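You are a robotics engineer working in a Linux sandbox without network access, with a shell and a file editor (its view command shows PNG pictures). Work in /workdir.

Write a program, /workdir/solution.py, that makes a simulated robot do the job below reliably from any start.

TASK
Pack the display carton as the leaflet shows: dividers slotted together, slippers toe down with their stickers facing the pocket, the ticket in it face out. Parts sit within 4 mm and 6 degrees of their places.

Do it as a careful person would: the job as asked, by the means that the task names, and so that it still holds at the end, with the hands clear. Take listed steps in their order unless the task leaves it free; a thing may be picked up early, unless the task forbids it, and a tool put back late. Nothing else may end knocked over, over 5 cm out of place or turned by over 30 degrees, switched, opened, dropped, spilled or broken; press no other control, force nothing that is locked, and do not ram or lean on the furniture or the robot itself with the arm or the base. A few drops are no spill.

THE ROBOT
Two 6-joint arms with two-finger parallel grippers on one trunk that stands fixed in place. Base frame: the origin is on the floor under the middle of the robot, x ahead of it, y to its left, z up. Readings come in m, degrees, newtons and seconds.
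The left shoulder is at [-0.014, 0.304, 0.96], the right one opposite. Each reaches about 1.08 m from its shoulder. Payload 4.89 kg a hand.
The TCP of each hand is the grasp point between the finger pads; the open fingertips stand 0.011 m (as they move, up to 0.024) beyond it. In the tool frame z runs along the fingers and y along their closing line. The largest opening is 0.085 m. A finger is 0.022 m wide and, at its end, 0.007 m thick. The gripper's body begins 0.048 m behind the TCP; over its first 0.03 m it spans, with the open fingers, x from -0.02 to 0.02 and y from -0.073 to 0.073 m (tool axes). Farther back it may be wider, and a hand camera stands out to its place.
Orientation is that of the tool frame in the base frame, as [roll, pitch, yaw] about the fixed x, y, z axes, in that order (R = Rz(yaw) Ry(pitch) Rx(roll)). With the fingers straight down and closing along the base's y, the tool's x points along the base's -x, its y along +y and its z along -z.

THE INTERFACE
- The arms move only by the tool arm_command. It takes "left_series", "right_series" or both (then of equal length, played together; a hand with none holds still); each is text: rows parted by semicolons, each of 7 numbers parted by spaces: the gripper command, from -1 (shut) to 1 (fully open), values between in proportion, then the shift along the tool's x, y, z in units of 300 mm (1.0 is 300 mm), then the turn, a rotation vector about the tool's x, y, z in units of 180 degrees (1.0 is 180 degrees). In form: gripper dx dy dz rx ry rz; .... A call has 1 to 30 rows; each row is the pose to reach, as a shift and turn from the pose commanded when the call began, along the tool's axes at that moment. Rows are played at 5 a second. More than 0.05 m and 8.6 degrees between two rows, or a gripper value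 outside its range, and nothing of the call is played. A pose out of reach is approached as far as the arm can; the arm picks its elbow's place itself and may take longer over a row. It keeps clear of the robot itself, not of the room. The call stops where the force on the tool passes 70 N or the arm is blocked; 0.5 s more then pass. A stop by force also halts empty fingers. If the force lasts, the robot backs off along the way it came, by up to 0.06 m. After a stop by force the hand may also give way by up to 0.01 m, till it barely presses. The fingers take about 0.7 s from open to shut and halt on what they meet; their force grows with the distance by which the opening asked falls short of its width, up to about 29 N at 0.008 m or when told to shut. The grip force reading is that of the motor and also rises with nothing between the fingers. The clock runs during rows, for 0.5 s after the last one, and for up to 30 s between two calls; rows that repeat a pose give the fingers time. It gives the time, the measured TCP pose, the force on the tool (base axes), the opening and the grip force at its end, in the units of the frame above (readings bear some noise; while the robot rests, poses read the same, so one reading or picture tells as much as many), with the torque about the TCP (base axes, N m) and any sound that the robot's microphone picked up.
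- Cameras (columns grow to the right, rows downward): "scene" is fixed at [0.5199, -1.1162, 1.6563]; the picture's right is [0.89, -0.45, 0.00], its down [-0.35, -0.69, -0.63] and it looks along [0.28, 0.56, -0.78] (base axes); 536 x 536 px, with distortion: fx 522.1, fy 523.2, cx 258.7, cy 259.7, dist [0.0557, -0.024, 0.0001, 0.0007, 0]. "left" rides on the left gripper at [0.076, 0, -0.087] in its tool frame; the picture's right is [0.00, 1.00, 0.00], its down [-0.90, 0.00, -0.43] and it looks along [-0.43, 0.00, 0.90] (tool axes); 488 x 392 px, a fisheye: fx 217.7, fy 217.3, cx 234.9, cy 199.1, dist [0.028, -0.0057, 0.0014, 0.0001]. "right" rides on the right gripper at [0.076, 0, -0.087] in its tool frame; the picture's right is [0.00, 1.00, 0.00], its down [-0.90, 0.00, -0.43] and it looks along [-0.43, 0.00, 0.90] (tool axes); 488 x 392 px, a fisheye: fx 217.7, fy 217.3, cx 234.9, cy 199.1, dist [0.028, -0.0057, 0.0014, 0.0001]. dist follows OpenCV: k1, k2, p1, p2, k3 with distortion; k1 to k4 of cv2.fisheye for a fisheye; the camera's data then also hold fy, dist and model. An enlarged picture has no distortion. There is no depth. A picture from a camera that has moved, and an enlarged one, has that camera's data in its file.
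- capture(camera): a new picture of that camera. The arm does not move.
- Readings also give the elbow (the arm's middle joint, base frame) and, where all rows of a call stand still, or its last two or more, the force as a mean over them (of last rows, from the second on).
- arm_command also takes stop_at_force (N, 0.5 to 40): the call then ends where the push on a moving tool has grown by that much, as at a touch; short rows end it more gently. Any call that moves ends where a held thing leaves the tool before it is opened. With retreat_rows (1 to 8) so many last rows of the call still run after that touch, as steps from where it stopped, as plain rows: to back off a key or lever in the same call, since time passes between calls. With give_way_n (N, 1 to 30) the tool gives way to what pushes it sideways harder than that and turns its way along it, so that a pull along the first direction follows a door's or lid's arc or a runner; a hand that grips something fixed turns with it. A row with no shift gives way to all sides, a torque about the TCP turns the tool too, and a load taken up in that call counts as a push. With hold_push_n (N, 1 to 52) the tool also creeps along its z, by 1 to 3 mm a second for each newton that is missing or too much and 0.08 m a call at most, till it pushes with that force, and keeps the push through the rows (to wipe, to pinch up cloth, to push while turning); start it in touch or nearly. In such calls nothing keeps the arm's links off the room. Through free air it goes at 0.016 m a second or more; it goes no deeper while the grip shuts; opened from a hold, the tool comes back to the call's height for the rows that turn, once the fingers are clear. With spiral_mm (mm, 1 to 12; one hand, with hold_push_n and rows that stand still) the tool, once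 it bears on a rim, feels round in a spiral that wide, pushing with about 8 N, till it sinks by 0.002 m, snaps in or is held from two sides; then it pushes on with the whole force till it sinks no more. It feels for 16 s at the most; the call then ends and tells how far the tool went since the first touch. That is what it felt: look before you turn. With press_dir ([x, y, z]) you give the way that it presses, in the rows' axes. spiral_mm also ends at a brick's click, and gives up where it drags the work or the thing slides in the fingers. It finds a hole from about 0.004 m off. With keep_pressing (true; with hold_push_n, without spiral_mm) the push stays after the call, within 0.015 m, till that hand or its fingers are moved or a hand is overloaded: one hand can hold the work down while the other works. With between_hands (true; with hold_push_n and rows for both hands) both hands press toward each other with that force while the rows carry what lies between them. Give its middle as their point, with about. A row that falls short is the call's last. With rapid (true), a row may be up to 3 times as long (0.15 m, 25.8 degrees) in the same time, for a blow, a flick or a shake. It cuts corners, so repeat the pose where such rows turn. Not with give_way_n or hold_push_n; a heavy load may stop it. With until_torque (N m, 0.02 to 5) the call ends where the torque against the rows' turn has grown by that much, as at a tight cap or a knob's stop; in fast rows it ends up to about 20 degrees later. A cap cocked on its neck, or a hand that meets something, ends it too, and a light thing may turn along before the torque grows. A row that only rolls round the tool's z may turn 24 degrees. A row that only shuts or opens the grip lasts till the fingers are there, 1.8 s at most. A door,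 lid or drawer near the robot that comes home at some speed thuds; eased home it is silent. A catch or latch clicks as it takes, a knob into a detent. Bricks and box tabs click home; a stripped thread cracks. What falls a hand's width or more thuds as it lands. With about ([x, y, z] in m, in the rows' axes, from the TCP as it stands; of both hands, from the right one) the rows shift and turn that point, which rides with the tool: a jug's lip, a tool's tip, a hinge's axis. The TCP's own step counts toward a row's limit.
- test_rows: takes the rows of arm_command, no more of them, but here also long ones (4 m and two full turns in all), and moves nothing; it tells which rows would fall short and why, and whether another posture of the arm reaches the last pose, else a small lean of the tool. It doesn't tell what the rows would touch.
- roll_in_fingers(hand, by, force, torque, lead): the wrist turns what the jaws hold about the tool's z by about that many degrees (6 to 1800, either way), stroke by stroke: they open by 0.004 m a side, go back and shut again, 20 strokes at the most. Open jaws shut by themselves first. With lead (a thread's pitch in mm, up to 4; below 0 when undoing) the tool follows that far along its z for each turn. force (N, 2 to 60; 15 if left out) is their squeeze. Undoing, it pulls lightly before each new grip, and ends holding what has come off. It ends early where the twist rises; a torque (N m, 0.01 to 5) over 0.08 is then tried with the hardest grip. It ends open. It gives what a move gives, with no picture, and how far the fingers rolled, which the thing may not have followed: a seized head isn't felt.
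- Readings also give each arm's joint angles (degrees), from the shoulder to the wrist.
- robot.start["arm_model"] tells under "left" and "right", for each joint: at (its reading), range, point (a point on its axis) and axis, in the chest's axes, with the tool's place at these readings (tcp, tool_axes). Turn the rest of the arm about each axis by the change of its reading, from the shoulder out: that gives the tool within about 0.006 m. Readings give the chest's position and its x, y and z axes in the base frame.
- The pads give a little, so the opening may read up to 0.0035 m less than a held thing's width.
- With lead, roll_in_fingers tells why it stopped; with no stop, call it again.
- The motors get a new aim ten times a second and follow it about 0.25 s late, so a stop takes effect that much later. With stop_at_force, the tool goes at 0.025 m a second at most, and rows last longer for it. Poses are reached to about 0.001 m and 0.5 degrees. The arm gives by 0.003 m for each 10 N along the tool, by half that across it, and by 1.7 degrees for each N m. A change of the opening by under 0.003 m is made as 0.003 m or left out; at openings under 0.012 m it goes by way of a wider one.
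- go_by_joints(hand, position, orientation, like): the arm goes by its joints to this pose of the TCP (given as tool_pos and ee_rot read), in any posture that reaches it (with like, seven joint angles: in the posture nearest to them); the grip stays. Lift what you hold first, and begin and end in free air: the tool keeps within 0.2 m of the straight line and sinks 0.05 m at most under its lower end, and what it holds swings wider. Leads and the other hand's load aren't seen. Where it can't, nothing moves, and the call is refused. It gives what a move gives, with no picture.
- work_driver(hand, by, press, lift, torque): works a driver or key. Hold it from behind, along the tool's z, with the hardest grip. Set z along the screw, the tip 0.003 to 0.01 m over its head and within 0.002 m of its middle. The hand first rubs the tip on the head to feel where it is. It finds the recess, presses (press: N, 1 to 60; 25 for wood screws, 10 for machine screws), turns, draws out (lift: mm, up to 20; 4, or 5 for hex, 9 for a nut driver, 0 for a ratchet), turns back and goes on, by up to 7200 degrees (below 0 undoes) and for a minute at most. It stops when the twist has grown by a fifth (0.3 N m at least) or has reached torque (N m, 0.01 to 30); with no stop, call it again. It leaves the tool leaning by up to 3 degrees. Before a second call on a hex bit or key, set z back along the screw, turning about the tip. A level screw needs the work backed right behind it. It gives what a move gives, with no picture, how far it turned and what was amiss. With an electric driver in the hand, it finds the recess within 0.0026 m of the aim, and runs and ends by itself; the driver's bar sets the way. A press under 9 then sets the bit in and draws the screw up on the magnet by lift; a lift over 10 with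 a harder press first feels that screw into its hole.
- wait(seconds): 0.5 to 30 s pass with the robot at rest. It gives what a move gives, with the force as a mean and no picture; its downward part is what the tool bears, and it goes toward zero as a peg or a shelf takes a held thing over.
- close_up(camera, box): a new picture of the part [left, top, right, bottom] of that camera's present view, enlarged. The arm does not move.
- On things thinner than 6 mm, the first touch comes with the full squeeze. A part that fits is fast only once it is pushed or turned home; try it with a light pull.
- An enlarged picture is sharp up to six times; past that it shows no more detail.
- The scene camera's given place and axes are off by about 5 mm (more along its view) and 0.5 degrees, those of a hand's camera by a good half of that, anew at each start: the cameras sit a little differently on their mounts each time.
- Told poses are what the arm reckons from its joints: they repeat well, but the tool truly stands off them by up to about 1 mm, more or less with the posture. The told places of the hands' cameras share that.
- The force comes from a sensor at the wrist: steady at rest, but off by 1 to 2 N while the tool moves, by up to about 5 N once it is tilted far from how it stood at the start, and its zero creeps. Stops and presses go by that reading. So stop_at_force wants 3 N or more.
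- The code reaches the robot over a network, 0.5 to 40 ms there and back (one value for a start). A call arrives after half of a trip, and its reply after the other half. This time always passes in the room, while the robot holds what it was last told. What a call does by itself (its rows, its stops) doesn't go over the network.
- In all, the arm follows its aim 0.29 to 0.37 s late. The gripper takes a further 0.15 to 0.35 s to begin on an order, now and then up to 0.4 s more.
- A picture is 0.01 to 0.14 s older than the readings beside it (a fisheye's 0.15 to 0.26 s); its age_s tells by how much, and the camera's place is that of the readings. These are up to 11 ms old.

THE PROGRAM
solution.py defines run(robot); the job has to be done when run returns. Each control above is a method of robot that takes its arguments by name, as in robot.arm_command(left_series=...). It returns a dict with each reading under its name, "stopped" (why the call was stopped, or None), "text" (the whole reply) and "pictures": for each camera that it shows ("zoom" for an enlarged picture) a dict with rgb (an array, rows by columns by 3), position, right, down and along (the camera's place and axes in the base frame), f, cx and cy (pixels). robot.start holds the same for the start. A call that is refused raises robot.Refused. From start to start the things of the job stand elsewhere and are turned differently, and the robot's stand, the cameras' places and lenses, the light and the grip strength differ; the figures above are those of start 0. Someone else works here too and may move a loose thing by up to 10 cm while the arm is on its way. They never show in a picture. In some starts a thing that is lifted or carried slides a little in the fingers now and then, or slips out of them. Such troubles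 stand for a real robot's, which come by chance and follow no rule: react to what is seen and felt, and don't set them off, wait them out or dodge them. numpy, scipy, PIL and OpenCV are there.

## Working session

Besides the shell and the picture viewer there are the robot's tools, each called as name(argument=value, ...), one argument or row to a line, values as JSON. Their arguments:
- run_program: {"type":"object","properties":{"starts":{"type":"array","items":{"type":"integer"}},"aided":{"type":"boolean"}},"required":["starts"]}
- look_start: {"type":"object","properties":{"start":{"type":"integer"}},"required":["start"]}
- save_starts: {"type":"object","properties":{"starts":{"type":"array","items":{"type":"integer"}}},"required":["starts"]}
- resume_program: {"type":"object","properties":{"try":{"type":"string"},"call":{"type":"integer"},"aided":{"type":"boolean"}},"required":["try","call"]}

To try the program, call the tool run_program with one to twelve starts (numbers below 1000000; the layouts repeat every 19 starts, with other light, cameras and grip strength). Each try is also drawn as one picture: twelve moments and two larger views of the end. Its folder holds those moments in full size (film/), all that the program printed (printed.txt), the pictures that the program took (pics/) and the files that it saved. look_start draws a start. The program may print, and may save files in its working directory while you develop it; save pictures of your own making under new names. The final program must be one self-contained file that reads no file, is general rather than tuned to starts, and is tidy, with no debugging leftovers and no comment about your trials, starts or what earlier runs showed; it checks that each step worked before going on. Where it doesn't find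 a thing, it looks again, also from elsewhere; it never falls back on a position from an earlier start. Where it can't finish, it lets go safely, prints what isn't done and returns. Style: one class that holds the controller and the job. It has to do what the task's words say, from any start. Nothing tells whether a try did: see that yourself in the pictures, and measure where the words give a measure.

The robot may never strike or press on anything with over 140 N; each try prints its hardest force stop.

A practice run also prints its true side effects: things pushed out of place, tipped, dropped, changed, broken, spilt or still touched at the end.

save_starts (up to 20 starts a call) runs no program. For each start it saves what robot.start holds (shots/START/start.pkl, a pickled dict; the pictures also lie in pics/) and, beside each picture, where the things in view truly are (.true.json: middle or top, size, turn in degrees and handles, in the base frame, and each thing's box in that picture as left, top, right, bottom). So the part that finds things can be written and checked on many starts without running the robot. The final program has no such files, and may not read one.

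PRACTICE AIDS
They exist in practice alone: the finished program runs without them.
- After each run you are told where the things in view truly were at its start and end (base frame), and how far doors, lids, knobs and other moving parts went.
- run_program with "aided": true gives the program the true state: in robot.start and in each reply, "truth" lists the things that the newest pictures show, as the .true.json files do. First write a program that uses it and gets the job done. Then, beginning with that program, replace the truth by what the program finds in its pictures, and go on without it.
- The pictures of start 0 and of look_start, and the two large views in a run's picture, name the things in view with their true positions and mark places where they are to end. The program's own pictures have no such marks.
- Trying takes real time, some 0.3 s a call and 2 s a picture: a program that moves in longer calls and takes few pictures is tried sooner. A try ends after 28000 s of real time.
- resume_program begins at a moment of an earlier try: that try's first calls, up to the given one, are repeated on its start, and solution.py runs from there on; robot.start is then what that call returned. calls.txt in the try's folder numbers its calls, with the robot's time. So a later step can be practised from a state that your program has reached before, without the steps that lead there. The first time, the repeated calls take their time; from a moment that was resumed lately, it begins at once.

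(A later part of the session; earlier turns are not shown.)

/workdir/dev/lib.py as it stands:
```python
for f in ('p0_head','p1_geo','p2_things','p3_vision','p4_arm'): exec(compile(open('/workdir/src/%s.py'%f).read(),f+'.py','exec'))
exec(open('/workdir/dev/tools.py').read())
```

```bash
cd /workdir && cat src/p2_things.py
```

```text
# ---------------------------------------------------------------- the things
# Carton, rack, leaflet: origin on the bench, x to the right and y to the back of someone facing them.
# Cards: origin in the middle, x along, z up, print toward -y.
# Slippers: origin in the middle, y to the toe, z from the sole to the strap.

BENCH = 0.74
CARTON = np.array([0.1435, 0.0635, 0.085])
CARTON_FLOOR, CELL_PITCH = 0.004, 0.069
POCKET = np.array([(-0.0555, -0.0715, 0.017), (0.0555, -0.0635, 0.044)])
RACK = np.array([0.150, 0.063, 0.008])
RACK_SLOTS, RACK_SEAT, RAILS = (0.045, 0.0, -0.045), 0.077, np.array([0.14, 0.0105, 0.024])
RACK_TOP = RAILS + (0, RACK_SLOTS[0], 0)
LEAFLET_HALF_WIDTH, LEAFLET_LENGTH, LEAFLET_LEAN = 0.21, 0.297, 28
CARDS = {"long": np.array([0.1395, 0.0015, 0.038]), "short": np.array([0.0595, 0.0015, 0.038]),
         "ticket": np.array([0.05, 0.0015, 0.041])}
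SLIPPER = np.array([0.031, 0.0755, 0.026])
WIDEST, TOE = np.array([(0, 0.036, 0), (0, SLIPPER[1], 0)])
HEEL_WIDTH = 0.0465
UNSQUASHED = 0.05  # a slipper is squashed in the ratio of the opening on its heel to this
STICKER, STICKER_RADIUS = np.array([0, -0.0508, -0.0115]), 0.0128
SLIPPER_COLOURS = ("yellow", "pink", "blue", "green")
# Sections of a left slipper in mm: y, left and right edge, and for the strap its height.
SOLE = [(-73.9, -2.7, 2.1), (-71.9, -8.8, 8.8), (-67.8, -15.1, 15.2), (-59.8, -20.8, 20.7), (-50.2, -22.2, 22.5),
        (-19.9, -23.6, 21.9), (0, -26.3, 24.6), (20, -27.9, 30.5), (35, -28.9, 31.7), (43, -27.6, 30.9),
        (52, -22.1, 29.6), (61, -13.9, 26.5), (68.1, -4.4, 22.6), (72.3, 3.6, 16.3), (73.5, 7.9, 11.7)]
SOLE_LAYERS = [(1.5, 0.87, 0.96), (4, 1, 1), (16.3, 1, 1)]  # height, and shares of the width and length
STRAP = [(-0.7, -27.5, 27.5, 51.9), (36.7, -30.7, 31.9, 42.8), (48.8, -25.1, 31.4, 39.1)]
# Holds on a slipper, the surest first: y, z, the axis along which the fingers close, and how wide they open.
HOLDS = [(0.022, -0.002, 0, 0.085), (0.024, 0.013, 1, 0.085), (-0.045, -0.012, 0, 0.08), (0.022, -0.003, 2, 0.085),
         (-0.055, -0.016, 2, 0.04)]
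TOE_DOWN = np.array([(-1.0, 0, 0), (0, 0, -1), (0, -1, 0)])
LITTLE_TOE = {"left": 1, "right": -1}  # its side in the carton
WALL_GAP = 0.0023

# The parts in the leaflet's order, each with its place in the carton.
PLACES = {("long", "divider"): pose((0, 0, CARTON_FLOOR + CARDS["long"][2]))}
PLACES.update({("short", f"divider {k + 2}"): pose((k * CELL_PITCH, 0, CARTON_FLOOR + CARDS["short"][2]), turn("z", 90))
               for k in (-1, 0, 1)})
PLACES.update({(foot, SLIPPER_COLOURS[k]): pose(((k - 1.5) * CELL_PITCH, row, CARTON_FLOOR + SLIPPER[1]), TOE_DOWN)
               for foot, row, order in (("left", 0.029, (3, 2, 1, 0)), ("right", -0.029, (0, 1, 2, 3)))
               for k in order})
PLACES["ticket", "card"] = pose((0, -0.0667, 0.02 + CARDS["ticket"][2]))
SLIPPERS = [part for part in PLACES if part[0] not in CARDS]
DIVIDERS = [part for part in PLACES if part[0] in ("long", "short")]


def leaning(part, degrees):
    """A slipper in its cell, touching the wall at its little toe and leaning away from it."""
    side = LITTLE_TOE[part[0]]
    return pose((side * WALL_GAP, 0, 0)) @ PLACES[part] @ pivot(WIDEST, (0, 0, side), degrees)


def rim(polygon, spacing=0.005):
    """Samples round a flat face (anticlockwise): point, direction, outward direction, face normal."""
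    polygon = np.asarray(polygon, float)
    sides = np.roll(polygon, -1, 0) - polygon
    facing, rows = unit(np.cross(polygon, sides).sum(0)), []
    for start, side in zip(polygon, sides):
        count = max(2, round(np.linalg.norm(side) / spacing))
        rows += [(start + side * (k + 0.5) / count, unit(side), np.cross(unit(side), facing), facing)
                 for k in range(count)]
    return np.array(rows)


def level_rectangle(x, y, z):
    return [(-x, -y, z), (x, -y, z), (x, y, z), (-x, y, z)]


def sticker_ring(share=1.0):
    angles = np.linspace(0, 2 * np.pi, 16, endpoint=False)
    return STICKER + share * STICKER_RADIUS * np.c_[np.cos(angles), np.sin(angles), 0 * angles]


# A model is a list of parts: the outline of convex "solids" or the "rims" of faces, with the "colour"
# on the inner side of these edges (None for any) and how true to shape they are (m).

def carton_model(rough=False):
    """The rough model has no pocket, and suits a camera whose place is not yet known well."""
    inner = rim(level_rectangle(*(CARTON - (0.003, 0.003, 0))), 0.008)
    inner[:, 2] *= -1
    body, tolerance = corners(CARTON * (-1, -1, 0), CARTON), 0.001 if rough else 0.0002
    return [{"solids": [body] if rough else [body, corners(*POCKET)], "colour": "card", "tolerance": tolerance},
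            {"rims": inner, "colour": "vivid", "tolerance": tolerance}]


def rack_model():
    return [{"solids": [corners(RACK * (-1, -1, 0), RACK)], "colour": "card", "tolerance": 0.0005}]


def leaflet_model():
    sheet = corners((-LEAFLET_HALF_WIDTH, 0, 0), (LEAFLET_HALF_WIDTH, 0.002, LEAFLET_LENGTH))
    return [{"solids": [sheet @ turn("x", LEAFLET_LEAN)], "colour": "white", "tolerance": 0.002}]


def card_model(kind, colour=None):
    half = CARDS[kind]
    cuts = [(0, 0, 0)] if kind == "ticket" else [(0.003, 0, 0), (0, 0, 0.005)]
    outline = {"solids": [np.vstack([corners(cut - half, half - cut) for cut in cuts])],
               "colour": colour, "tolerance": 0.0003}
    slots = {"rims": np.array([((k * CELL_PITCH + side * 0.0048, y, half[2]), (0, 1, 0), (-side, 0, 0), (0, 0, 1))
                               for k in (-1, 0, 1) for side in (-1, 1) for y in np.linspace(-0.001, 0.001, 6)]),
             "colour": "light", "tolerance": 0.0002}
    return [outline, slots] if kind == "long" else [outline]


def card_top_model(kind):
    return [{"rims": rim(level_rectangle(*(CARDS[kind] - (0 if kind == "ticket" else 0.002, 0, 0))), 0.008),
             "colour": "light", "tolerance": 0.0004}]


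def card_points(kind):
    """Points all over the faces of a card, and points in its slots or on its print."""
    x, y, z = CARDS[kind]
    face = (np.linspace(0.004 - x, x - 0.004, 14), (-y, y), np.linspace(0.004 - z, z - 0.004, 8))
    marks = {"long": ((-CELL_PITCH, 0, CELL_PITCH), (-y, y), np.linspace(0.002, 0.03, 12)),
             "short": ([0], (-y, y), np.linspace(-0.002, -0.03, 12)),
             "ticket": (np.linspace(-0.04, 0.04, 40), [-y], np.linspace(0.012, 0.03, 8))}[kind]
    return [np.array(list(itertools.product(*spans))) for spans in (face, marks)]


def rack_seats(kind, quarter):
    """A card's poses in the rack's slots, the middle one first, turned in its plane by so many quarters."""
    half, _, height = CARDS[kind][::-1] if quarter % 2 else CARDS[kind]
    return [pose((x, y, RACK[2] + height), turn("y", 90 * quarter))
            for y in sorted(RACK_SLOTS, key=abs) for x in (RACK_SEAT, -RACK_SEAT, 0) if abs(x) + half < RAILS[0]]


def slipper_model(foot, colour, squash=1.0):
    sole = [[(x * across, y * along, z) for x in (left, right) for z, across, along in SOLE_LAYERS]
            for y, left, right in SOLE]
    arc = np.linspace(0, np.pi, 13)
    strap = [np.c_[(left + right + (right - left) * np.cos(arc)) / 2, y + 0 * arc, 15 + (top - 15) * np.sin(arc)]
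             for y, left, right, top in STRAP]
    stretch = np.array([squash if foot == "left" else -squash, 1, 1]) / 1000
    solids = [(np.vstack(piece) - (0.75, 0, 26)) * stretch for piece in (sole[:6], sole[5:7], sole[6:], strap)]
    sticker = sticker_ring(1.015) * (squash, 1, 1) - stretch * (0.75, 0, 0)
    return [{"solids": solids, "colour": colour, "tolerance": 0.0004},
            {"rims": rim(sticker), "colour": None, "tolerance": 0.0003}]


def moved_model(T, model):
    """The same model, told in another frame."""
    return [{**part, "solids": [apply(T, solid) for solid in part["solids"]]} if "solids" in part else
            {**part, "rims": part["rims"] @ T[:3, :3].T + np.outer((1, 0, 0, 0), T[:3, 3])} for part in model]


def carton_boxes(T):
    low, high = CARTON * (-1, -1, 0), CARTON
    walls = [(low, (high[0], low[1] + 0.007, high[2])), (low, (low[0] + 0.007, *high[1:])),
             ((low[0], high[1] - 0.007, 0), high), ((high[0] - 0.007, *low[1:]), high)]
    return [(T, *box) for box in (*walls, POCKET)]


@functools.cache
def carton_balls():
    """The upper and lower edges of the carton, with room for the pocket, as balls of no size."""
    outline = rim(level_rectangle(CARTON[0], -POCKET[0, 1], 0), 0.02)[:, 0]
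    return np.array([(x, y, z, 0) for x, y, _ in outline for z in (0, CARTON[2])])


def rack_boxes(T):
    return [(T, RACK * (-1, -1, 0), RACK), *((T @ pose((0, y, 0)), RAILS * (-1, -1, 0), RAILS) for y in RACK_SLOTS)]


def body_boxes(part, T):
    """A part at its pose as boxes (pose, low, high)."""
    if part[0] in CARDS:
        return [(T, -CARDS[part[0]], CARDS[part[0]])]
    return [(T, np.array(low), np.array(high)) for low, high in (
        ((-0.015, -0.074, -0.026), (0.015, 0, -0.009)), ((-0.0225, -0.064, -0.026), (0.0225, 0.074, -0.009)),
        ((-0.031, 0, -0.026), (0.031, 0.055, 0.008)), ((-0.02, 0, 0), (0.02, 0.048, 0.026)))]


def body_balls(part):
    """A part as balls (x, y, z, radius) in its own frame."""
    if part[0] in CARDS:
        x, _, z = CARDS[part[0]] - 0.003
        return np.array([(a, 0, b, 0.003) for a in np.linspace(-x, x, 9) for b in (-z, 0, z)])
    sole = [(x, y, -0.017, 0.009) for y, half in ((-0.066, 0), (-0.05, 0.014), (-0.02, 0.014), (0.04, 0.022),
                                                  (0.066, 0.01)) for x in (-half, half)]
    return np.array([*sole, (0, 0.012, 0, 0.026), (0, 0.036, -0.004, 0.022)])
```

```bash
cd /workdir && cat dev/story.py dev/ss.py dev/t_sole.py dev/fin.py | head -170
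```

```text
# story.py run : compact list of actions and misplacements (x/y/lean)
import re,sys
out=[];mode=None
for l in open('/workdir/runs/%s/out.txt'%sys.argv[1].replace('.','_start')):
    m=re.search(r"c(\d+) (set_straight|put_in) \('(left|right)', '(\w+)'\)",l)
    if m: mode=m[3],m[4]; out.append('| c%s %s'%(m[1],'SS' if m[2][0]=='s' else 'put'))
    if 'SETBACK' in l: out.append('!'+l.split(')')[-1].strip()[:34]); mode=None
    m=re.search(r"PLACED \('(left|right)', '([\w ]+)'\) \[(.*)\]",l)
    if m and (mode==(m[1],m[2]) or 'NOTE' in l):
        v=list(map(float,m[3].split())); out.append('%s%s%s %.1f/%.1f/%.1f'%('*'*('NOTE' in l),m[1][0].upper(),m[2][0],v[0],v[1],v[4])+(' t%.0f'%v[3])*(abs(v[3])>3)); mode=None
print(' '.join(out)[:int(sys.argv[2]) if len(sys.argv)>2 else 1500])
# outcomes of set_straight and of first placements
import glob,re,sys,numpy as np
np.set_printoptions(precision=1,suppress=True,linewidth=170)
A={}
for f in sorted(sum((glob.glob('/workdir/runs/%s*/out.txt'%p) for p in sys.argv[1:]),[])):
    mode=None; last={}
    for l in open(f):
        m=re.search(r"c(\d+) (set_straight|put_in) \('(left|right)', '(\w+)'\)",l)
        if m: mode=m[2],m[3],m[4],m[1]
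        if 'SETBACK' in l: mode=None
        m=re.search(r"PLACED \('(\w+)', '([\w ]+)'\) \[(.*)\]",l)
        if m:
            v=np.array(m[3].split(),float)
            if mode and (m[1],m[2])==mode[1:3]:
                A.setdefault(mode[:2],[]).append((f.split('/')[-2].replace('_start','.')+':'+mode[3]+mode[2][0],v,last.get(mode[1:3]))); mode=None
            last[m[1],m[2]]=v
for k,v in sorted(A.items()):
    V=np.array([x[1] for x in v]); print(k,len(v),'med',np.median(V,0),'sd',V.std(0))
for k in ('set_straight','right'),('set_straight','left'):
    print(k); print('; '.join('%s %.1f/%.1f>%.1f/%.1f'%(n,b[0],b[4],v[0],v[4]) for n,v,b in A.get(k,[]) if k[1]=='right' or abs(v[0])>2 or abs(v[4])>3.3))
exec(open('/workdir/dev/fin.py').read().split("if __name__")[0])
from multiprocessing import Pool
np.set_printoptions(precision=2)
def model(foot,colour,inset,z0):
    m=slipper_model(foot,colour)
    if inset is None: return m
    st=np.array([1 if foot=='left' else -1,1,1])/1000
    low=[[(x*(1-inset/23),y*(1-inset/74),z0) for x in (l,r)] for y,l,r in SOLE]
    m[0]['solids']=[np.vstack([s,(np.vstack(piece)-(0.75,0,26))*st]) for s,piece in zip(m[0]['solids'],(low[:6],low[5:7],low[6:]))]+m[0]['solids'][3:]
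    return m
V=[(None,0),(2,0),(4,0),(7,0),(3,1.5)]
def one(path):
    D=load(path); out=[]
    idx=[k for k,f in enumerate(D['fits']) if f['name']=='carton_seen' and len(f['pics'])==3 and D['pics'][f['pics'][0][0]]['camera']=='scene']
    k0=idx[-1] if 'start80' not in path else [k for k in idx if k<352][-1]
    C=D['fits'][k0]['result'][0]; ps=[getpic(D,i,T) for i,T in D['fits'][k0]['pics']]
    tr=true_offsets(ps[0]['truth']); best={}
    for f in D['fits'][k0+1:]:
        if f['name']!='sits_well': break
        if len(f['model'])==2 and f['model'][0]['colour'] in SLIPPER_COLOURS:
            part=min(SLIPPERS,key=lambda p:apart(C@PLACES[p],f['result'][0])[0])
            if f['result'][1]>best.get(part,{'result':(0,0)})['result'][1] and part[1]==f['model'][0]['colour']: best[part]=f
    for part,f in best.items():
        row=[]
        for v in V:
            T,q,_=fit(model(*part,*v),f['T'],ps,*f['args']); P=inverse(C)@T
            row.append([q,*((P[:3,3]-PLACES[part][:3,3])*1e3-tr[part])[:2],*np.degrees(to_vector(P[:3,:3]@PLACES[part][:3,:3].T))])
        out.append(row)
    return np.array(out)
paths=sorted(glob.glob('/workdir/runs/048*/log.pkl'))
with Pool(2) as P: R=P.map(one,paths)
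A=np.vstack(R)
for k,v in enumerate(V): print(v,'mean',A[:,k].mean(0),'sd',A[:,k].std(0),'yaw per run',np.array([r[:,k,5].mean() for r in R]).round(1))
# fin.py prefixes: last measurement against truth
exec(open('/workdir/dev/lib.py').read())
import re
np.set_printoptions(precision=1)
def true_offsets(tr):
    c=[t for t in tr if 'carton' in t['name']][0]; ds=np.array([t['centre'] for t in tr if 'short' in t['name']]); ds=ds[np.argsort(-ds[:,1])]
    lg=[t for t in tr if 'long' in t['name']][0]
    yaw=np.clip(np.mean([c['yaw'],lg['yaw'],heading(ds[2]-ds[0])]),c['yaw']-.5,c['yaw']+.5); R=turn('z',yaw)
    o=np.array(c['centre'])+R@(0,.004,0); o=o+np.clip((np.vstack([ds,lg['centre']]).mean(0)-o)/2,-.0004,.0004); o[2]=BENCH
    return {p:((np.array(t['centre'])-o)@R-PLACES[p][:3,3])*1000 for p in SLIPPERS for t in tr if t['name'].startswith(' '.join(p))}
if __name__=='__main__':
  A={};bad=[]
  for pre in sys.argv[1:]:
    for d in sorted(glob.glob('/workdir/runs/%s*'%pre)):
        if 'is packed' not in open(d+'/printed.txt').read(): continue
        t=true_offsets(load(d+'/log.pkl')['truth'][-1][2]); last={}
        for l in open(d+'/out.txt'):
            m=re.search(r"PLACED \('(\w+)', '([\w ]+)'\) \[(.*)\]",l)
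            if m: last[m[1],m[2]]=np.array(m[3].split(),float)
        for p in SLIPPERS:
            A.setdefault(p,[]).append(np.r_[t[p][:2],last[p][:2],last[p][3:]])
            if np.linalg.norm(t[p])>3.3: bad.append('%s %s%s true %s seen %s'%(d[-11:],p[0][0],p[1][0],t[p],last[p]))
  for p,v in A.items(): v=np.array(v); e=v[:,2:4]-v[:,:2]; print(p[0][0],p[1][0],'true',v[:,:2].mean(0),v[:,:2].std(0),'err',e.mean(0),e.std(0),'rot',v[:,4:].mean(0),v[:,4:].std(0))
  print(*bad,sep='\n'); print(np.percentile([np.linalg.norm(x[:2]) for v in A.values() for x in v],[50,75,90,95,99,100]),sum(map(len,A.values())))
```

```bash
cd /workdir && cat dev/debug.py dev/j.py && python dev/story.py 051.85 3000; python dev/story.py 051.90 3000
```

```text
# ---- development harness (not part of the final program)
import pickle as _pk, sys as _sys, time as _time, traceback as _tb
np.set_printoptions(precision=1, suppress=True, linewidth=200)
_out=open('out.txt','w'); _pics=[]; _fits=[]; _cur=[None]; _calls=[0]; _truth={}
def _log(*a): print('%5.0f c%d'%(_cur[0].reading['t'],_calls[0]),*a,file=_out,flush=True)
def _six(D): return np.r_[D[:3,3]*1000,np.degrees(to_vector(D[:3,:3]))]
_fit=fit
def fit(model,T,pictures,spread,reach=0.005,screens=(),*a,**kw):
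    r=_fit(model,T,pictures,spread,reach,screens,*a,**kw); f=_sys._getframe(1)
    while f.f_code.co_name in('<genexpr>','first_good','best_first'): f=f.f_back
    name=f.f_code.co_name
    _fits.append(dict(name=name,model=model,T=T,pics=[(p['id'],p['pose']) for p in pictures],args=(spread,reach,screens,*a),kw=kw,result=r))
    _log('  fit',len(_fits)-1,name,'q %.2f'%r[1],_six(inverse(T)@r[0]),'cam',_six(r[2]),[p['id'] for p in pictures])
    return r
class _Link:
    def __init__(s,robot): s.r=robot; s.start=robot.start; s.Refused=robot.Refused
    def __getattr__(s,name):
        def call(**kw):
            _calls[0]+=1; r=getattr(s.r,name)(**kw)
            if name=='close_up': _truth['raw']=r['pictures']['zoom']['rgb']
            if r.get('truth'):
                tool=np.array(r.get('right_tool_pos',_cur[0].reading['right_tool_pos']))
                for t in r['truth']:
                    o=[u for u in _truth.get('now',[]) if u['name']==t['name']]
                    if o and min(np.linalg.norm(np.subtract(u['centre'],t['centre'])) for u in o)>0.006 and not any(t['name'].split()[0] in (h[0],'size') for h in _cur[0].held if 'left the' not in (r.get('stopped') or '')):
                        _log('MOVED',t['name'],o[0]['centre'],o[0]['yaw'],'->',t['centre'],t['yaw'],t['tilt'],t['foot_top_z'],'tool',tool.round(2).tolist())
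                _truth['now']=r['truth']; _truth.setdefault('all',[]).append((_calls[0],name,r['truth']))
            if r.get('stopped'): _log('STOP' if 'as much as' not in r['stopped'] else '  touch',r['stopped'][11:70],r.get('right_force'),r.get('right_opening'))
            if 'sound' in r.get('text','') or 'thud' in r.get('text',''): _log('SOUND',[l for l in r['text'].split('\n') if 'sound' in l or 'thud' in l])
            return r
        return call
def _wrap(name):
    g=getattr(Packer,name)
    def f(s,*a,**k):
        _log(name,*[x for x in a if isinstance(x,(str,tuple,float))]); t=_time.process_time(); n0=len(_fits)
        if name=='pick_up_card': G=a[1]; _log('PINCH at',(apply(G,(0,0,.024))*1000).round(),'dir',G[:3,2].round(2).tolist(),'down %.2f'%(s.loose[a[0]]@G)[2,2],'seat',(apply(inverse(s.rack),a[4][:3,3])*1000).round())
        try: r=g(s,*a,**k)
        except Exception as e:
            if not hasattr(e,'seen') and not isinstance(e,Setback): _tb.print_exc(file=_out); print('EXC',name,e)
            if not hasattr(e,'seen'): _log('SETBACK in',name,*[x for x in a if isinstance(x,tuple)][:1],e); e.seen=1
            raise
        if name=='sits_well' and max(f['result'][1] for f in _fits[n0:])>0.35:
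            k=max(range(n0,len(_fits)),key=lambda k:_fits[k]['result'][1]); P=inverse(s.carton)@_fits[k]['result'][0]; _log('PLACED',a[0],_six(pose(P[:3,3]-PLACES[a[0]][:3,3],P[:3,:3]@PLACES[a[0]][:3,:3].T)),'' if r else 'NOTE bad q %.2f f%d'%(_fits[k]['result'][1],k))
        if name=='match_card':
            T=s.loose.get(a[0]); k=max(range(n0,len(_fits)),key=lambda k:_fits[k]['result'][1] if T is None else -apart(T,_fits[k]['result'][0])[0]); tr=[t for t in _truth.get('now',[]) if t['name'].startswith({'ticket':'size'}.get(a[0][0],a[0][0]))]
            _log('CARD',a[0][0],'f%d q%.2f/%.2f n%d'%(k,_fits[k]['result'][1],face_shown(a[0][0],_fits[k]['result'][0],a[1],grown(_fits[k]['args'][2],.004)),len(_fits)-n0),*(['none'] if T is None else [(apply(inverse(s.rack),T[:3,3])*1000).round(),'up',(T[:3,2]@s.rack[:3,:3]).round(2).tolist(),'err %.1f'%min([np.linalg.norm(T[:3,3]-t['centre'])*1000 for t in tr] or [-1])]))
        if name=='measure_held' and a[0][0] in CARDS:
            k=max(range(n0,len(_fits)),key=lambda k:_fits[k]['result'][1]); _log('HELD f%d q%.2f w%.1f'%(k,_fits[k]['result'][1],s.opening()*1000),_six(inverse(_fits[n0]['T'])@_fits[k]['result'][0]))
        if name=='close_on': _log('  opening %.1f'%(s.opening()*1000),s.reading['right_grasp_force'],_six(a[2]@s.held[a[0]]))
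        if name=='pack_part': _states.append((_calls[0],_pk.dumps({k:v for k,v in s.__dict__.items() if k not in('robot','reading','overview','scene')}|{'scene':{**s.scene,'overexposed':0,'rgb':np.zeros(s.scene['rgb'].shape[:2],bool),'maps':{}}}),[(p['id'],p['pose']) for p in s.overview]))
        if _time.process_time()-t>8: _log('  cpu',name,round(_time.process_time()-t))
        return r
    setattr(Packer,name,f)
_states=[]
for _n,_v in list(vars(Packer).items()):
    if callable(_v) and _n not in 'relay_card seat_for pinch_for view_all_round card_grasp measure_near lift awkwardness carton_seen failed_before askew tool opening arm_boxes lost insist in_carton showing_poses see_again play line grip obstacles room_for picture carton_points packing_grasp __init__ best_match free_spots round_place view face follow_carton travel pack work lower screens way_in still_holding'.split(): _wrap(_n)
_picture=Packer.picture
def _pic(s,*a,**k):
    p=_picture(s,*a,**k); p['id']=len(_pics)
    _pics.append({**p,'overexposed':0,'rgb':cv2.imencode('.png',_truth['raw'])[1],'gain':s.gains[p['camera']],'maps':{},'truth':_truth.get('now'),'tool':s.tool(),'opening':s.opening(),'tag':_sys._getframe(1).f_code.co_name})
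    return p
Packer.picture=_pic
def _restore(p,run,call):
    D=_pk.load(open('/workdir/runs/%s/log.pkl'%run,'rb')); c,state,ov=[s for s in D['states'] if s[0]<=call][-1]
    p.__dict__.update(_pk.loads(state))
    for i,T in ov:
        q=dict(D['pics'][i]); q['id']=len(_pics); _pics.append(dict(q)); raw=cv2.imdecode(q['rgb'],1).astype(np.float32)/255; q.update(rgb=raw*q['gain'],overexposed=ramp(raw,.94,.98),maps={},pose=T); p.overview.append(q)
def _true(p,part):
    tr=_truth['now']; t=[t for t in tr if t['name'].startswith(' '.join(part))]; ds=[u['centre'] for u in tr if 'divider' in u['name']]
    return ((np.array(t[0]['centre'])-np.mean(ds,0)*(1,1,0))@p.carton[:3,:3]-PLACES[part][:3,3]-(0,0,BENCH))*1000 if t else None
def job(p): p.work()
def run(robot):
    p=Packer(_Link(robot)); _cur[0]=p
    try: job(p)
    except Exception: _tb.print_exc(file=_out); print('EXC',_tb.format_exc()[-150:])
    try:
        for k,v in PLACES.items():
            if k[0] in ('left','right') and 'now' in _truth: d=_true(p,k); print('TRUE',k[0][0].upper()+k[1][0],None if d is None else d.round(1),file=_out)
    except Exception: pass
    _out.close(); _pk.dump(dict(pics=_pics,fits=_fits,states=_states,truth=_truth.get('all'),start={k:v for k,v in robot.start.items()}),open('log.pkl','wb'))
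_pivot=pivot; _spoil=[None,0]
def pivot(point,axis,degrees):
    if point is STICKER and _spoil[0] is not None: return _pivot(point,axis,_spoil[0])@_pivot((0,0.003,-SLIPPER[2]),(1,0,0),_spoil[1])
    return _pivot(point,axis,degrees)
def job(p):
    global WELL_PLACED
    p.insist(p.set_up); p.tries['ticket','card']=TRIES; WELL_PLACED=(.012,14); p.pack()
    def state(part):
        if p.lost([part]): return np.full(3,np.nan)
        P=p.packed[part] if part in p.packed else inverse(p.carton)@p.loose[part]
        v=_six(pose(P[:3,3]-PLACES[part][:3,3],P[:3,:3]@PLACES[part][:3,:3].T)); s=LITTLE_TOE[part[0]]; return np.array([v[0]*s,v[4]*s,v[3]])
    def again(part):
        if part in p.packed: p.loose[part]=p.carton@p.packed.pop(part)
        p.set_straight(part); p.inspect(*SLIPPERS)
    for rnd in range(2):
        for k,part in enumerate(SLIPPERS):
            try:
                _spoil[:]=-4.5+1.5*rnd,9*rnd; again(part)
                _spoil[0]=None; a=state(part); c=p.carton; o={q:state(q) for q in SLIPPERS if q!=part}
                again(part)
                _log('EXP',part[0][0]+part[1][0],'%.1f/%.1f/%.0f>%.1f/%.1f/%.0f(%.1f,%.1f)'%(*a,*state(part),apart(c,p.carton)[0]*1e3,max(abs(state(q)[0]-v[0]) for q,v in o.items())))
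            except Exception as e:
                _log('EXP FAIL',part[0][0]+part[1][0],_spoil[0],str(e)[:30]); p.empty_hand(); p.inspect(*SLIPPERS)
| c94 put Lg 1.4/-0.4/-2.0 | c126 put Lb 1.0/-0.7/-2.1 | c146 put Lp 1.0/-1.5/-2.5 | c166 put Ly 0.8/-1.5/-2.7 | c189 put Ry -1.8/-0.5/1.9 | c218 put Rp -2.0/-0.7/3.1 | c238 put *Rb -1.5/-3.5/1.6 *Ly -0.9/-1.4/-5.4 | c257 SS Ly 0.7/-0.4/-2.7 | c277 put Rg -1.8/-0.7/1.7 *Lb 1.9/-3.5/-1.5 | c296 SS Lb 0.8/0.8/-3.1 *Ly 1.1/-3.5/-2.5 *Rp -2.0/-3.4/-0.1 | c312 SS Ly 0.7/0.9/-2.5 | c328 SS Rp -1.3/1.1/3.3 *Lp 2.2/-2.0/-0.5 | c344 SS Lp 1.0/-0.9/-3.9 *Ly -0.7/-2.1/-4.9 | c361 SS Ly 0.5/0.1/-3.8 *Ry -2.8/-1.8/-1.0 *Rb -3.9/-0.6/-1.9 | c377 SS Ry -1.3/0.5/2.3 | c389 SS Rb -1.5/0.2/2.9 *Lp -1.2/-0.9/-5.1 *Ly -3.7/0.4/-9.6 | c405 SS Lp 0.9/-1.4/-3.5 | c417 SS Ly 1.0/0.5/-2.6 *Rb 5.0/0.7/8.3 *Rg -3.3/-1.3/-1.2 | c433 SS Rg -1.3/0.3/2.8 | c445 SS Rb -1.6/0.1/2.4 *Lg 2.8/-1.6/0.1 *Lp -4.7/-1.4/-8.7 *Rg 6.0/0.6/8.4 | c461 SS Lg 1.2/-0.5/-2.4 | c473 SS Lp 0.6/-0.4/-4.0 *Ly -3.8/-2.0/-10.0 | c489 SS Ly -0.3/0.6/-4.5 | c505 SS Rg -0.5/1.2/3.7 *Lb 5.6/-0.2/3.8 | c521 SS !the fingers met something on their *Lb 5.6/-2.8/4.0 | c537 SS !the fingers did not get hold of it *Lb 5.9/-0.3/4.7 | c555 SS *Lb -5.0/0.5/-10.5 *Lb -5.1/0.7/-10.4 *Lp -5.1/-0.4/-10.1 *Ly -3.8/0.7/-9.6 | c575 SS Lb 1.1/0.4/-3.0 | c587 SS Lp 0.8/-0.4/-4.0 | c599 SS Ly 0.5/-0.2/-4.1 *Rp -4.7/0.7/-3.8 *Rb -5.3/-0.6/-4.2 | c615 SS !the fingers met something on their *Ly -4.2/0.2/-10.2 *Rp -5.2/0.3/-5.0 *Rb -5.3/-0.6/-4.3 | c631 SS Rp -0.4/1.2/4.4 | c643 SS !the fingers met something on their *Lp -5.5/-0.1/-10.0 *Ly -4.0/-2.4/-10.1 *Rb -5.5/-1.3/-5.0 | c659 SS !the fingers met something on their *Lp -5.5/-0.2/-9.9 *Ly -4.0/0.2/-10.0 *Rb -5.3/-1.5/-5.1 | c675 SS Lp 0.4/0.3/-4.7 *Lg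 2.9/-0.6/-0.4 | c691 SS Lg 0.7/-0.5/-3.2 *Lb -5.1/1.1/-9.5 | c708 SS Lb 0.3/0.3/-4.3 *Lp -5.3/0.6/-10.1 | c724 SS Lp 0.7/-0.2/-4.1 *Ry -3.2/-0.2/-2.4 | c740 SS Ry -1.3/1.1/2.1 | c753 SS !the fingers did not get hold of it *Lp -5.2/0.1/-10.0 *Ly -4.3/0.3/-10.2 *Rb -5.4/-1.0/-6.9 | c771 SS !the fingers met something on their *Lp -5.1/-0.1/-9.9 *Ly -4.1/0.2/-10.1 *Rb -5.4/-2.4/-7.1
| c85 put Lg 1.5/0.1/-1.4 | c105 put Lb 1.5/-0.4/-2.6 | c134 put Lp 1.7/-0.4/-2.0 | c154 put Ly 1.4/-0.8/-2.4 | c176 put Ry -1.0/-0.7/2.2 !it is not where it was | c220 put Rp -1.4/0.3/2.5 | c251 put *Rb -1.7/-4.1/1.2 *Lb 2.8/-0.9/-0.5 | c271 SS Lb 2.0/0.5/-2.8 *Lp -4.9/-0.5/-8.3 | c287 SS Lp 1.6/1.2/-3.5 *Rb -2.7/-1.5/-0.5 | c303 SS Rb -1.7/1.1/2.3 | c329 put Rg -1.9/-0.2/2.5 *Lp -5.0/1.0/-9.8 *Rp -2.3/-1.8/-0.6 | c348 SS Lp 1.5/1.5/-4.0 | c364 SS Rp -1.0/2.2/2.4 *Ly -4.6/-0.6/-9.5 *Rb 5.5/1.6/8.0 | c380 SS Ly 1.6/1.1/-2.8 | c396 SS Rb -0.8/1.9/2.6 *Lp -1.1/1.6/-5.6 *Rg 5.9/-0.2/7.6 | c412 SS Lp 1.6/0.2/-3.2 *Ly -4.8/1.6/-9.9 *Rb 6.5/1.8/9.0 | c428 SS Ly 1.7/1.0/-2.9 | c444 SS Rg -1.1/1.2/2.5 | c456 SS Rb -1.3/2.0/2.3 *Lg 3.2/-0.6/0.6 *Lp -4.7/0.7/-8.2 *Rg 6.3/0.8/8.2 | c472 SS Lg 1.1/-0.0/-3.0 | c484 SS Lp 1.4/1.2/-3.6 *Ly -4.7/1.5/-9.9 | c500 SS Ly 1.7/1.8/-2.9 | c516 SS Rg -0.0/1.8/3.9 *Lb 4.0/-2.6/1.4 *Ry -1.4/-3.5/-0.4 | c532 SS Lb 1.5/0.4/-3.4 *Lp -5.3/1.4/-9.3 | c548 SS Lp 1.8/0.7/-3.1 | c564 SS Ry -0.4/1.2/2.5 *Rp 6.1/2.1/8.1 | c580 SS Rp -0.9/1.9/1.9
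```

```bash
cd /workdir && python dev/fin.py 051 && python dev/fin.py 048 && python dev/ss.py 051 | head -4 && python dev/ss.py 048 044 | head -4 && grep -h " EXP " runs/050*/out.txt | cut -c1-70 | awk '{printf "%s %s; ", $4,$5}'
```

```text
l g true [ 1.8 -0.8] [0.5 0.6] err [0.1 0.4] [0.3 0.4] rot [-0.1 -1.3 -0. ] [0.2 0.7 0.4]
l b true [ 1.2 -0.9] [1.4 1.1] err [-0.1  0.6] [0.5 0.5] rot [-0.1 -2.4 -0.2] [0.3 1.1 0.5]
l p true [ 1.6 -0.7] [0.7 1.2] err [-0.5  0.6] [0.4 0.6] rot [-0.2 -2.2 -0.2] [0.3 0.6 0.6]
l y true [ 0.9 -0.7] [1.  1.2] err [-0.6  0.5] [0.5 0.7] rot [-0.3 -3.   0. ] [0.5 1.4 0.5]
r y true [-1.5 -1. ] [0.5 1.2] err [0.1 0.2] [0.4 0.7] rot [-0.1  1.2 -0.2] [0.3 0.5 0.3]
r p true [-1.6 -0.9] [0.8 1.4] err [0.1 0.3] [0.6 1.1] rot [-0.4  1.6 -0.1] [0.6 1.  1. ]
r b true [-1.2 -0.3] [0.8 1.2] err [0.2 0.4] [0.3 0.4] rot [-0.2  2.  -0.3] [0.4 0.7 0.4]
r g true [-0.8 -0.9] [0.7 1.1] err [0.5 0.5] [0.3 0.5] rot [-0.2  2.6 -0.3] [0.3 1.1 0.3]
051_start92 lb true [ 2.6 -2.5  0.5] seen [ 2.  -2.1 -0.   0.6 -0.6 -1. ]
[2.1 2.5 2.8 2.9 3.3 3.6] 56
l g true [ 1.8 -1.3] [0.7 0.6] err [0.4 0.5] [0.4 0.6] rot [-0.1 -1.2  0.4] [0.2 0.8 0.5]
l b true [ 1.3 -0.9] [1.1 1.1] err [0.1 0.5] [0.3 0.5] rot [-0.1 -1.9  0.3] [0.5 1.5 0.6]
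l p true [ 0.7 -1.2] [1.2 0.6] err [-0.   0.5] [0.4 0.4] rot [-0.1 -2.5  0.6] [0.3 1.2 0.6]
l y true [ 1.  -1.3] [1.2 0.7] err [-0.2  0.8] [0.6 0.6] rot [-0.1 -2.2  0.4] [0.3 1.3 0.5]
r y true [-1.6 -0.8] [0.3 1.1] err [0.4 0.3] [0.3 0.8] rot [-0.2  1.1 -0.1] [0.4 0.5 0.4]
r p true [-2.1 -1.2] [0.4 0.9] err [0.4 0.4] [0.3 0.6] rot [0.  1.2 0.3] [0.3 0.6 0.4]
r b true [-1.9 -1.2] [0.4 0.7] err [0.6 0.5] [0.3 0.4] rot [-0.   1.5  0.5] [0.3 0.6 0.6]
r g true [-1.4 -1.1] [0.8 0.8] err [0.9 0.5] [0.5 0.5] rot [-0.1  2.   0.1] [0.2 0.8 0.7]
048_start76 rp true [-2.1 -3.   0.5] seen [-1.6 -1.3 -0.   0.5  1.7  0.1]
048_start78 rg true [-2.2 -2.9  0.5] seen [-0.6 -1.5 -0.  -0.2  1.8 -0.1]
[2.2 2.6 3.  3.1 3.7 3.7] 88
('put_in', 'left') 32 med [ 1.4 -0.9  0.   0.1 -1.8  0.2] sd [0.4 0.6 0.  0.3 0.7 0.5]
('put_in', 'right') 32 med [-1.5 -0.6  0.   0.1  2.4 -0.5] sd [0.3 1.  0.4 0.6 0.6 0.7]
('set_straight', 'left') 40 med [ 1.1  0.4  0.  -0.4 -3.   0.2] sd [1.1 0.7 0.1 0.3 1.4 0.6]
('set_straight', 'right') 16 med [-1.2  1.2  0.  -0.8  2.5 -0.1] sd [0.5 0.6 0.1 0.3 0.7 0.6]
('put_in', 'left') 80 med [ 1.8 -0.6  0.  -0.1 -1.7  0.2] sd [0.5 0.7 0.  0.4 0.8 1. ]
('put_in', 'right') 80 med [-1.4 -0.4  0.   0.1  2.1  0.2] sd [0.6 0.6 0.1 0.3 0.7 1.1]
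('set_straight', 'left') 39 med [ 1.5 -0.9  0.  -0.1 -1.7  0.3] sd [1.1 1.2 0.  0.8 1.5 1.3]
('set_straight', 'right') 15 med [-2.5 -0.3  0.  -0.8  1.5 -2.8] sd [1.5 0.9 0.1 0.3 2.9 1.7]
lg 4.3/2.0/-0>2.2/-1.4/-0(0.4,0.3); lb 5.4/4.4/0>2.4/-1.4/-0(0.3,7.8); lp 4.7/2.9/-1>1.6/-1.9/-1(0.6,4.5); ly 2.4/-0.2/-0>1.6/-1.6/-0(0.1,0.3); ry 4.2/4.9/0>2.0/0.3/-1(0.2,0.4); rp 3.9/4.3/-0>2.5/-0.2/-1(0.2,2.0); rb 4.6/5.2/0>1.8/-0.5/-0(0.2,2.1); rg 2.8/2.0/-0>0.4/-1.8/-0(0.1,1.7); lg 5.3/3.4/-7>2.2/-1.4/-1(0.2,1.6); lb 5.9/6.3/-7>1.7/-0.6/-3(0.6,0.7); lp 5.4/4.6/-7>1.2/-1.1/-0(0.4,0.6); ly 3.0/1.9/-7>0.7/-2.1/-1(0.5,0.5); ry 5.0/4.1/-3>1.8/0.0/-0(0.4,0.7); rp 5.1/3.9/-6>1.6/-0.9/0(1.3,2.0); rb 5.0/5.7/-7>1.1/-1.4/-1(0.3,0.5); rg 5.0/5.7/-5>0.8/-1.5/-0(0.5,0.7); lg 3.2/1.5/-0>1.4/-0.9/-0(0.2,0.4); lb 3.5/1.9/-0>1.4/-1.7/0(0.3,0.4); lp 1.9/0.1/-0>1.0/-2.0/-0(0.2,6.1); ly 1.6/0.3/-0>1.5/-0.6/0(0.5,1.7); ry 4.9/4.6/-0>2.3/-0.3/-1(0.2,0.3); rp 5.0/4.0/-1>2.1/-1.6/-1(0.3,0.7); rb 6.1/5.9/-1>2.3/-0.9/-1(0.4,2.5); rg 5.5/4.8/-0>2.2/-1.3/-1(0.4,1.1); lg 6.1/4.0/-7>1.6/-1.4/-0(0.5,0.6); lb 4.7/2.0/-8>1.0/-2.2/-0(0.3,0.9); lp 5.6/5.4/-8>0.9/-1.8/-1(0.7,0.9); ly 5.5/5.4/-7>0.9/-1.6/-0(0.4,0.4); ry 5.1/5.6/-7>2.0/-0.4/0(0.2,0.9); rp 5.5/4.6/-7>1.9/-0.9/-2(0.4,1.3); FAIL rb; rg 3.9/4.4/-7>1.5/-0.1/-0(0.3,0.2); 
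```

```bash
cd /workdir && grep -n "def fit" -A75 src/p3_vision.py | head -130; grep -n "def heel_grasp" -B2 -A14 src/*.py; grep -n "def hand_balls" -A22 src/p4_arm.py; grep -n "def near" -A6 src/p1_geo.py; grep -n "def squared_up" -A14 src/*.py; grep -n "def centred" -A8 src/*.py
```

```text
194:def fit(model, T, pictures, spread, reach, screens=(), about=(0, 0, 0),
195-        camera="scene", play=(0.0007, 0.0007, 0, 0, 0, 0), seed=0):
196-    """Refines a thing's pose, and the place of one camera, on the edges in the pictures.
197-
198-    spread and play tell how far (m, degrees; own axes) thing and camera may be off; a seventh spread
199-    lets the thing's width vary by that share. The thing turns about the given point of its own.
200-    Gives the pose, the share of the visible edges that were found where they belong, and the
201-    camera's correction."""
202-    scales = np.diag(np.r_[play, spread, 0])
203-    scales = scales[scales.any(1)]
204-
205-    def unpack(x):
206-        values = x @ scales
207-        correction = nudge(values[:6])
208-        thing = T @ pose(about) @ nudge(values[6:12]) @ inverse(pose(about)) @ np.diag([1 + values[12], 1, 1, 1])
209-        views = [{**p, "pose": p["pose"] @ correction} if p["camera"] == camera else p for p in pictures]
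210-        return thing, list(itertools.product(views, model)), correction
211-
212-    def places(x, edges):
213-        thing, views, _ = unpack(x)
214-        return np.concatenate([np.sum(normals * project(picture, apply(thing, points)), 1)
215-                               for (picture, _), (points, normals, _) in zip(views, edges)])
216-
217-    x = np.zeros(len(scales))
218-    for stage, radius in enumerate((reach, min(reach, 0.004), 0.002)):
219-        thing, views, _ = unpack(x)
220-        edges = [edge_candidates(part, thing, p, radius + part["tolerance"], screens) for p, part in views]
221-        table = np.vstack([found for _, _, found in edges])
222-        if len(table) < 8:
223-            return T, 0.0, np.eye(4)
224-        (grain, noise), strengths, at = table[:, :2].T, table[:, 7:], places(x, edges)
225-        offsets = table[:, 2:7] - at[:, None]
226-        slopes = np.array([places(x + 1e-3 * step, edges) - at for step in np.eye(len(x))]) / 1e-3
227-        change = np.zeros(len(x))
228-        if stage == 0:
229-            widths = np.geomspace(np.maximum(0.2 * reach / grain, noise), noise, 5)
230-            change = vote(slopes, offsets, strengths, widths, seed)
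231-        for softness in (3, 2, 2, 2):
232-            misses = (offsets - (change @ slopes)[:, None]) / noise[:, None]
233-            weights = ramp(strengths, 0.1, 0.5) / (1 + (misses / softness) ** 2) ** 2
234-            miss, pull = misses[np.arange(len(misses)), weights.argmax(1)], 0.3 * weights.max(1) * slopes / noise
235-            change += np.linalg.solve(pull @ (slopes / noise).T + np.eye(len(x)), pull @ miss - x - change)
236-        x += change
237-    agreed = np.any((strengths > 0.2) & (np.abs(misses) < 2.2), axis=1)
238-    thing, _, correction = unpack(x)
239-    return frame(thing[:3, 3], thing[:3, :3].T), agreed.sum() / max(len(agreed), 20), correction
240-
241-
242-def best_first(fits):
243-    return sorted(fits, key=lambda result: -result[1])
244-
245-
246-def first_good(fits, good=0.8):
247-    """The first fit that leaves no doubt, or else the best one."""
248-    doubtful = []
249-    for result in fits:
250-        if result[1] > good:
251-            return result
252-        doubtful.append(result)
253-    return best_first(doubtful)[0]
254-
255-
256-def search(part, rest, pictures, low, high, yaws=range(0, 360, 12), step=0.005):
257-    """Poses, likeliest first, in which a thing's colour fills its outline and ends there.
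258-
259-    It lies in its resting pose, turned about the vertical, between low and high (x, y)."""
260-    middle = apply(rest, np.vstack(part["solids"]).mean(0))
261-    spots = np.dstack(np.meshgrid(np.arange(low[0], high[0], step), np.arange(low[1], high[1], step), middle[2]))
262-    pixels = [project(picture, spots) for picture in pictures]
263-    coloured = [in_view(p, at) * sample(cv2.blur(colour_map(p, part["colour"]), (21, 21)), at)
264-                for p, at in zip(pictures, pixels)]
265-    spots = spots[np.max(coloured, axis=0) > 0.5]
266-    tiles, found = (spots[:, :2] // 0.12) @ (100, 1), []
267-    for tile, yaw in itertools.product(np.unique(tiles), yaws):
268-        group, turned = spots[tiles == tile], pose(R=turn("z", yaw)) @ rest
269-        T = pose((group.mean(0) - apply(turned, np.vstack(part["solids"]).mean(0))) * (1, 1, 0)) @ turned
src/p4_arm.py-129-
src/p4_arm.py-130-
src/p4_arm.py:131:def heel_grasp(slant):
src/p4_arm.py-132-    """The tool in a slipper's frame, gripping the sides of the heel and slanted toward the toe."""
src/p4_arm.py-133-    lowest = 0.003 + 0.011 * np.sin(np.radians(slant)) - SLIPPER[2]
src/p4_arm.py-134-    return backed(pose((0, -0.035, lowest), pointing(-90, slant, 90)), fingertip(0.03))
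src/p4_arm.py-135-
src/p4_arm.py-136-
src/p4_arm.py-137-def any_grasps(T):
src/p4_arm.py-138-    """Tool poses (in its own frame) and openings that grip a slipper at T from above, the surest first."""
src/p4_arm.py-139-    found, up = [], T[2, :3]
src/p4_arm.py-140-    ways = [(0, 0), *itertools.product((12, 24, 36, 48, 58, 66), range(0, 360, 15))]
src/p4_arm.py-141-    for (rank, (y, z, axis, opening)), (lean, toward) in itertools.product(enumerate(HOLDS), ways):
src/p4_arm.py-142-        along = pointing(0, lean, toward)[:, 2] @ T[:3, :3]
src/p4_arm.py-143-        square, level = unit(np.eye(3)[axis] - along[axis] * along), unit(np.cross(along, up))
src/p4_arm.py-144-        lines = [square, level] if lean and abs(square @ level) < 0.99 else [square]
src/p4_arm.py-145-        for across, short in itertools.product(lines, (0.003, 0.009, 0.015)):
61:def hand_balls(opening):
62-    """The gripper, its camera and the wrist as balls (x, y, z, radius) in the tool frame."""
63-    half, tip = opening / 2, fingertip(opening)
64-    finger = [(x, half + 0.004, tip - z, 0.004) for x in (-0.007, 0.007) for z in (0.004, 0.014)]
65-    finger += [(0, half + 0.008, tip - 0.028, 0.011), (0, half + 0.012, tip - 0.05, 0.016),
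66-               (0, 0.03 + half / 2, -0.055, 0.021), (0, 0.045, -0.08, 0.021)]
67-    body = [(0, 0, -0.09, 0.036), (0, 0, -0.13, 0.043), (0, 0, -0.18, 0.045), (0, 0, -0.245, 0.062),
68-            (0.085, 0, -0.102, 0.024), (0.055, 0, -0.11, 0.014), (-0.048, 0, -0.13, 0.024)]
69-    return np.vstack([finger, np.array(finger) * (1, -1, 1, 1), body])
70-
71-
72-def tip_corners(opening):
73-    """The corners of the fingertips, as balls of no size."""
74-    return [(x, side * (opening / 2 + y), fingertip(opening), 0)
75-            for x in (-0.011, 0, 0.011) for y in (0, 0.007) for side in (-1, 1)]
76-
77-
78-def hand_boxes(tool, opening):
79-    """The gripper as boxes, for telling what it hides from a camera."""
80-    half, tip = opening / 2, fingertip(opening)
81-    spans = [((-0.04, -0.042, -0.32), (0.04, 0.042, -0.052)), ((-0.07, -0.07, -0.32), (0.07, 0.07, -0.19)),
82-             ((-0.07, -0.02, -0.15), (0.105, 0.02, -0.092))]
83-    for side in (1, -1):
70:def near(A, B, distance, degrees):
71-    return bool(np.all(apart(A, B) < (distance, degrees)))
72-
73-
74-def heading(v):
75-    return np.degrees(np.arctan2(v[1], v[0]))
76-
src/p4_arm.py:178:def squared_up(T):
src/p4_arm.py-179-    """A part's pose in the hand once the pads have turned its nearest axis onto their closing line."""
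src/p4_arm.py-180-    axis = T[:3, np.abs(T[1, :3]).argmax()]
src/p4_arm.py-181-    swing = unit(np.cross(axis * np.sign(axis[1]), (0, 1, 0))) * np.arccos(min(abs(axis[1]), 1))
src/p4_arm.py-182-    return pose(R=from_vector(swing)) @ T
src/p4_arm.py-183-
src/p4_arm.py-184-
src/p4_arm.py-185-def centred(T):
src/p4_arm.py-186-    """The same, and midway between the pads."""
src/p4_arm.py-187-    T = squared_up(T)
src/p4_arm.py-188-    return pose((0, -T[1, 3], 0)) @ T
src/p4_arm.py-189-
src/p4_arm.py-190-
src/p4_arm.py-191-def let_go_pose(part, grasp):
src/p4_arm.py-192-    """A slipper's pose over a spot on the bench, as upright and as low as this grasp allows."""
src/p4_arm.py:185:def centred(T):
src/p4_arm.py-186-    """The same, and midway between the pads."""
src/p4_arm.py-187-    T = squared_up(T)
src/p4_arm.py-188-    return pose((0, -T[1, 3], 0)) @ T
src/p4_arm.py-189-
src/p4_arm.py-190-
src/p4_arm.py-191-def let_go_pose(part, grasp):
src/p4_arm.py-192-    """A slipper's pose over a spot on the bench, as upright and as low as this grasp allows."""
src/p4_arm.py-193-    excess = max(np.arccos(np.clip(-grasp[2, 2], -1, 1)) - np.radians(62), 0)
```

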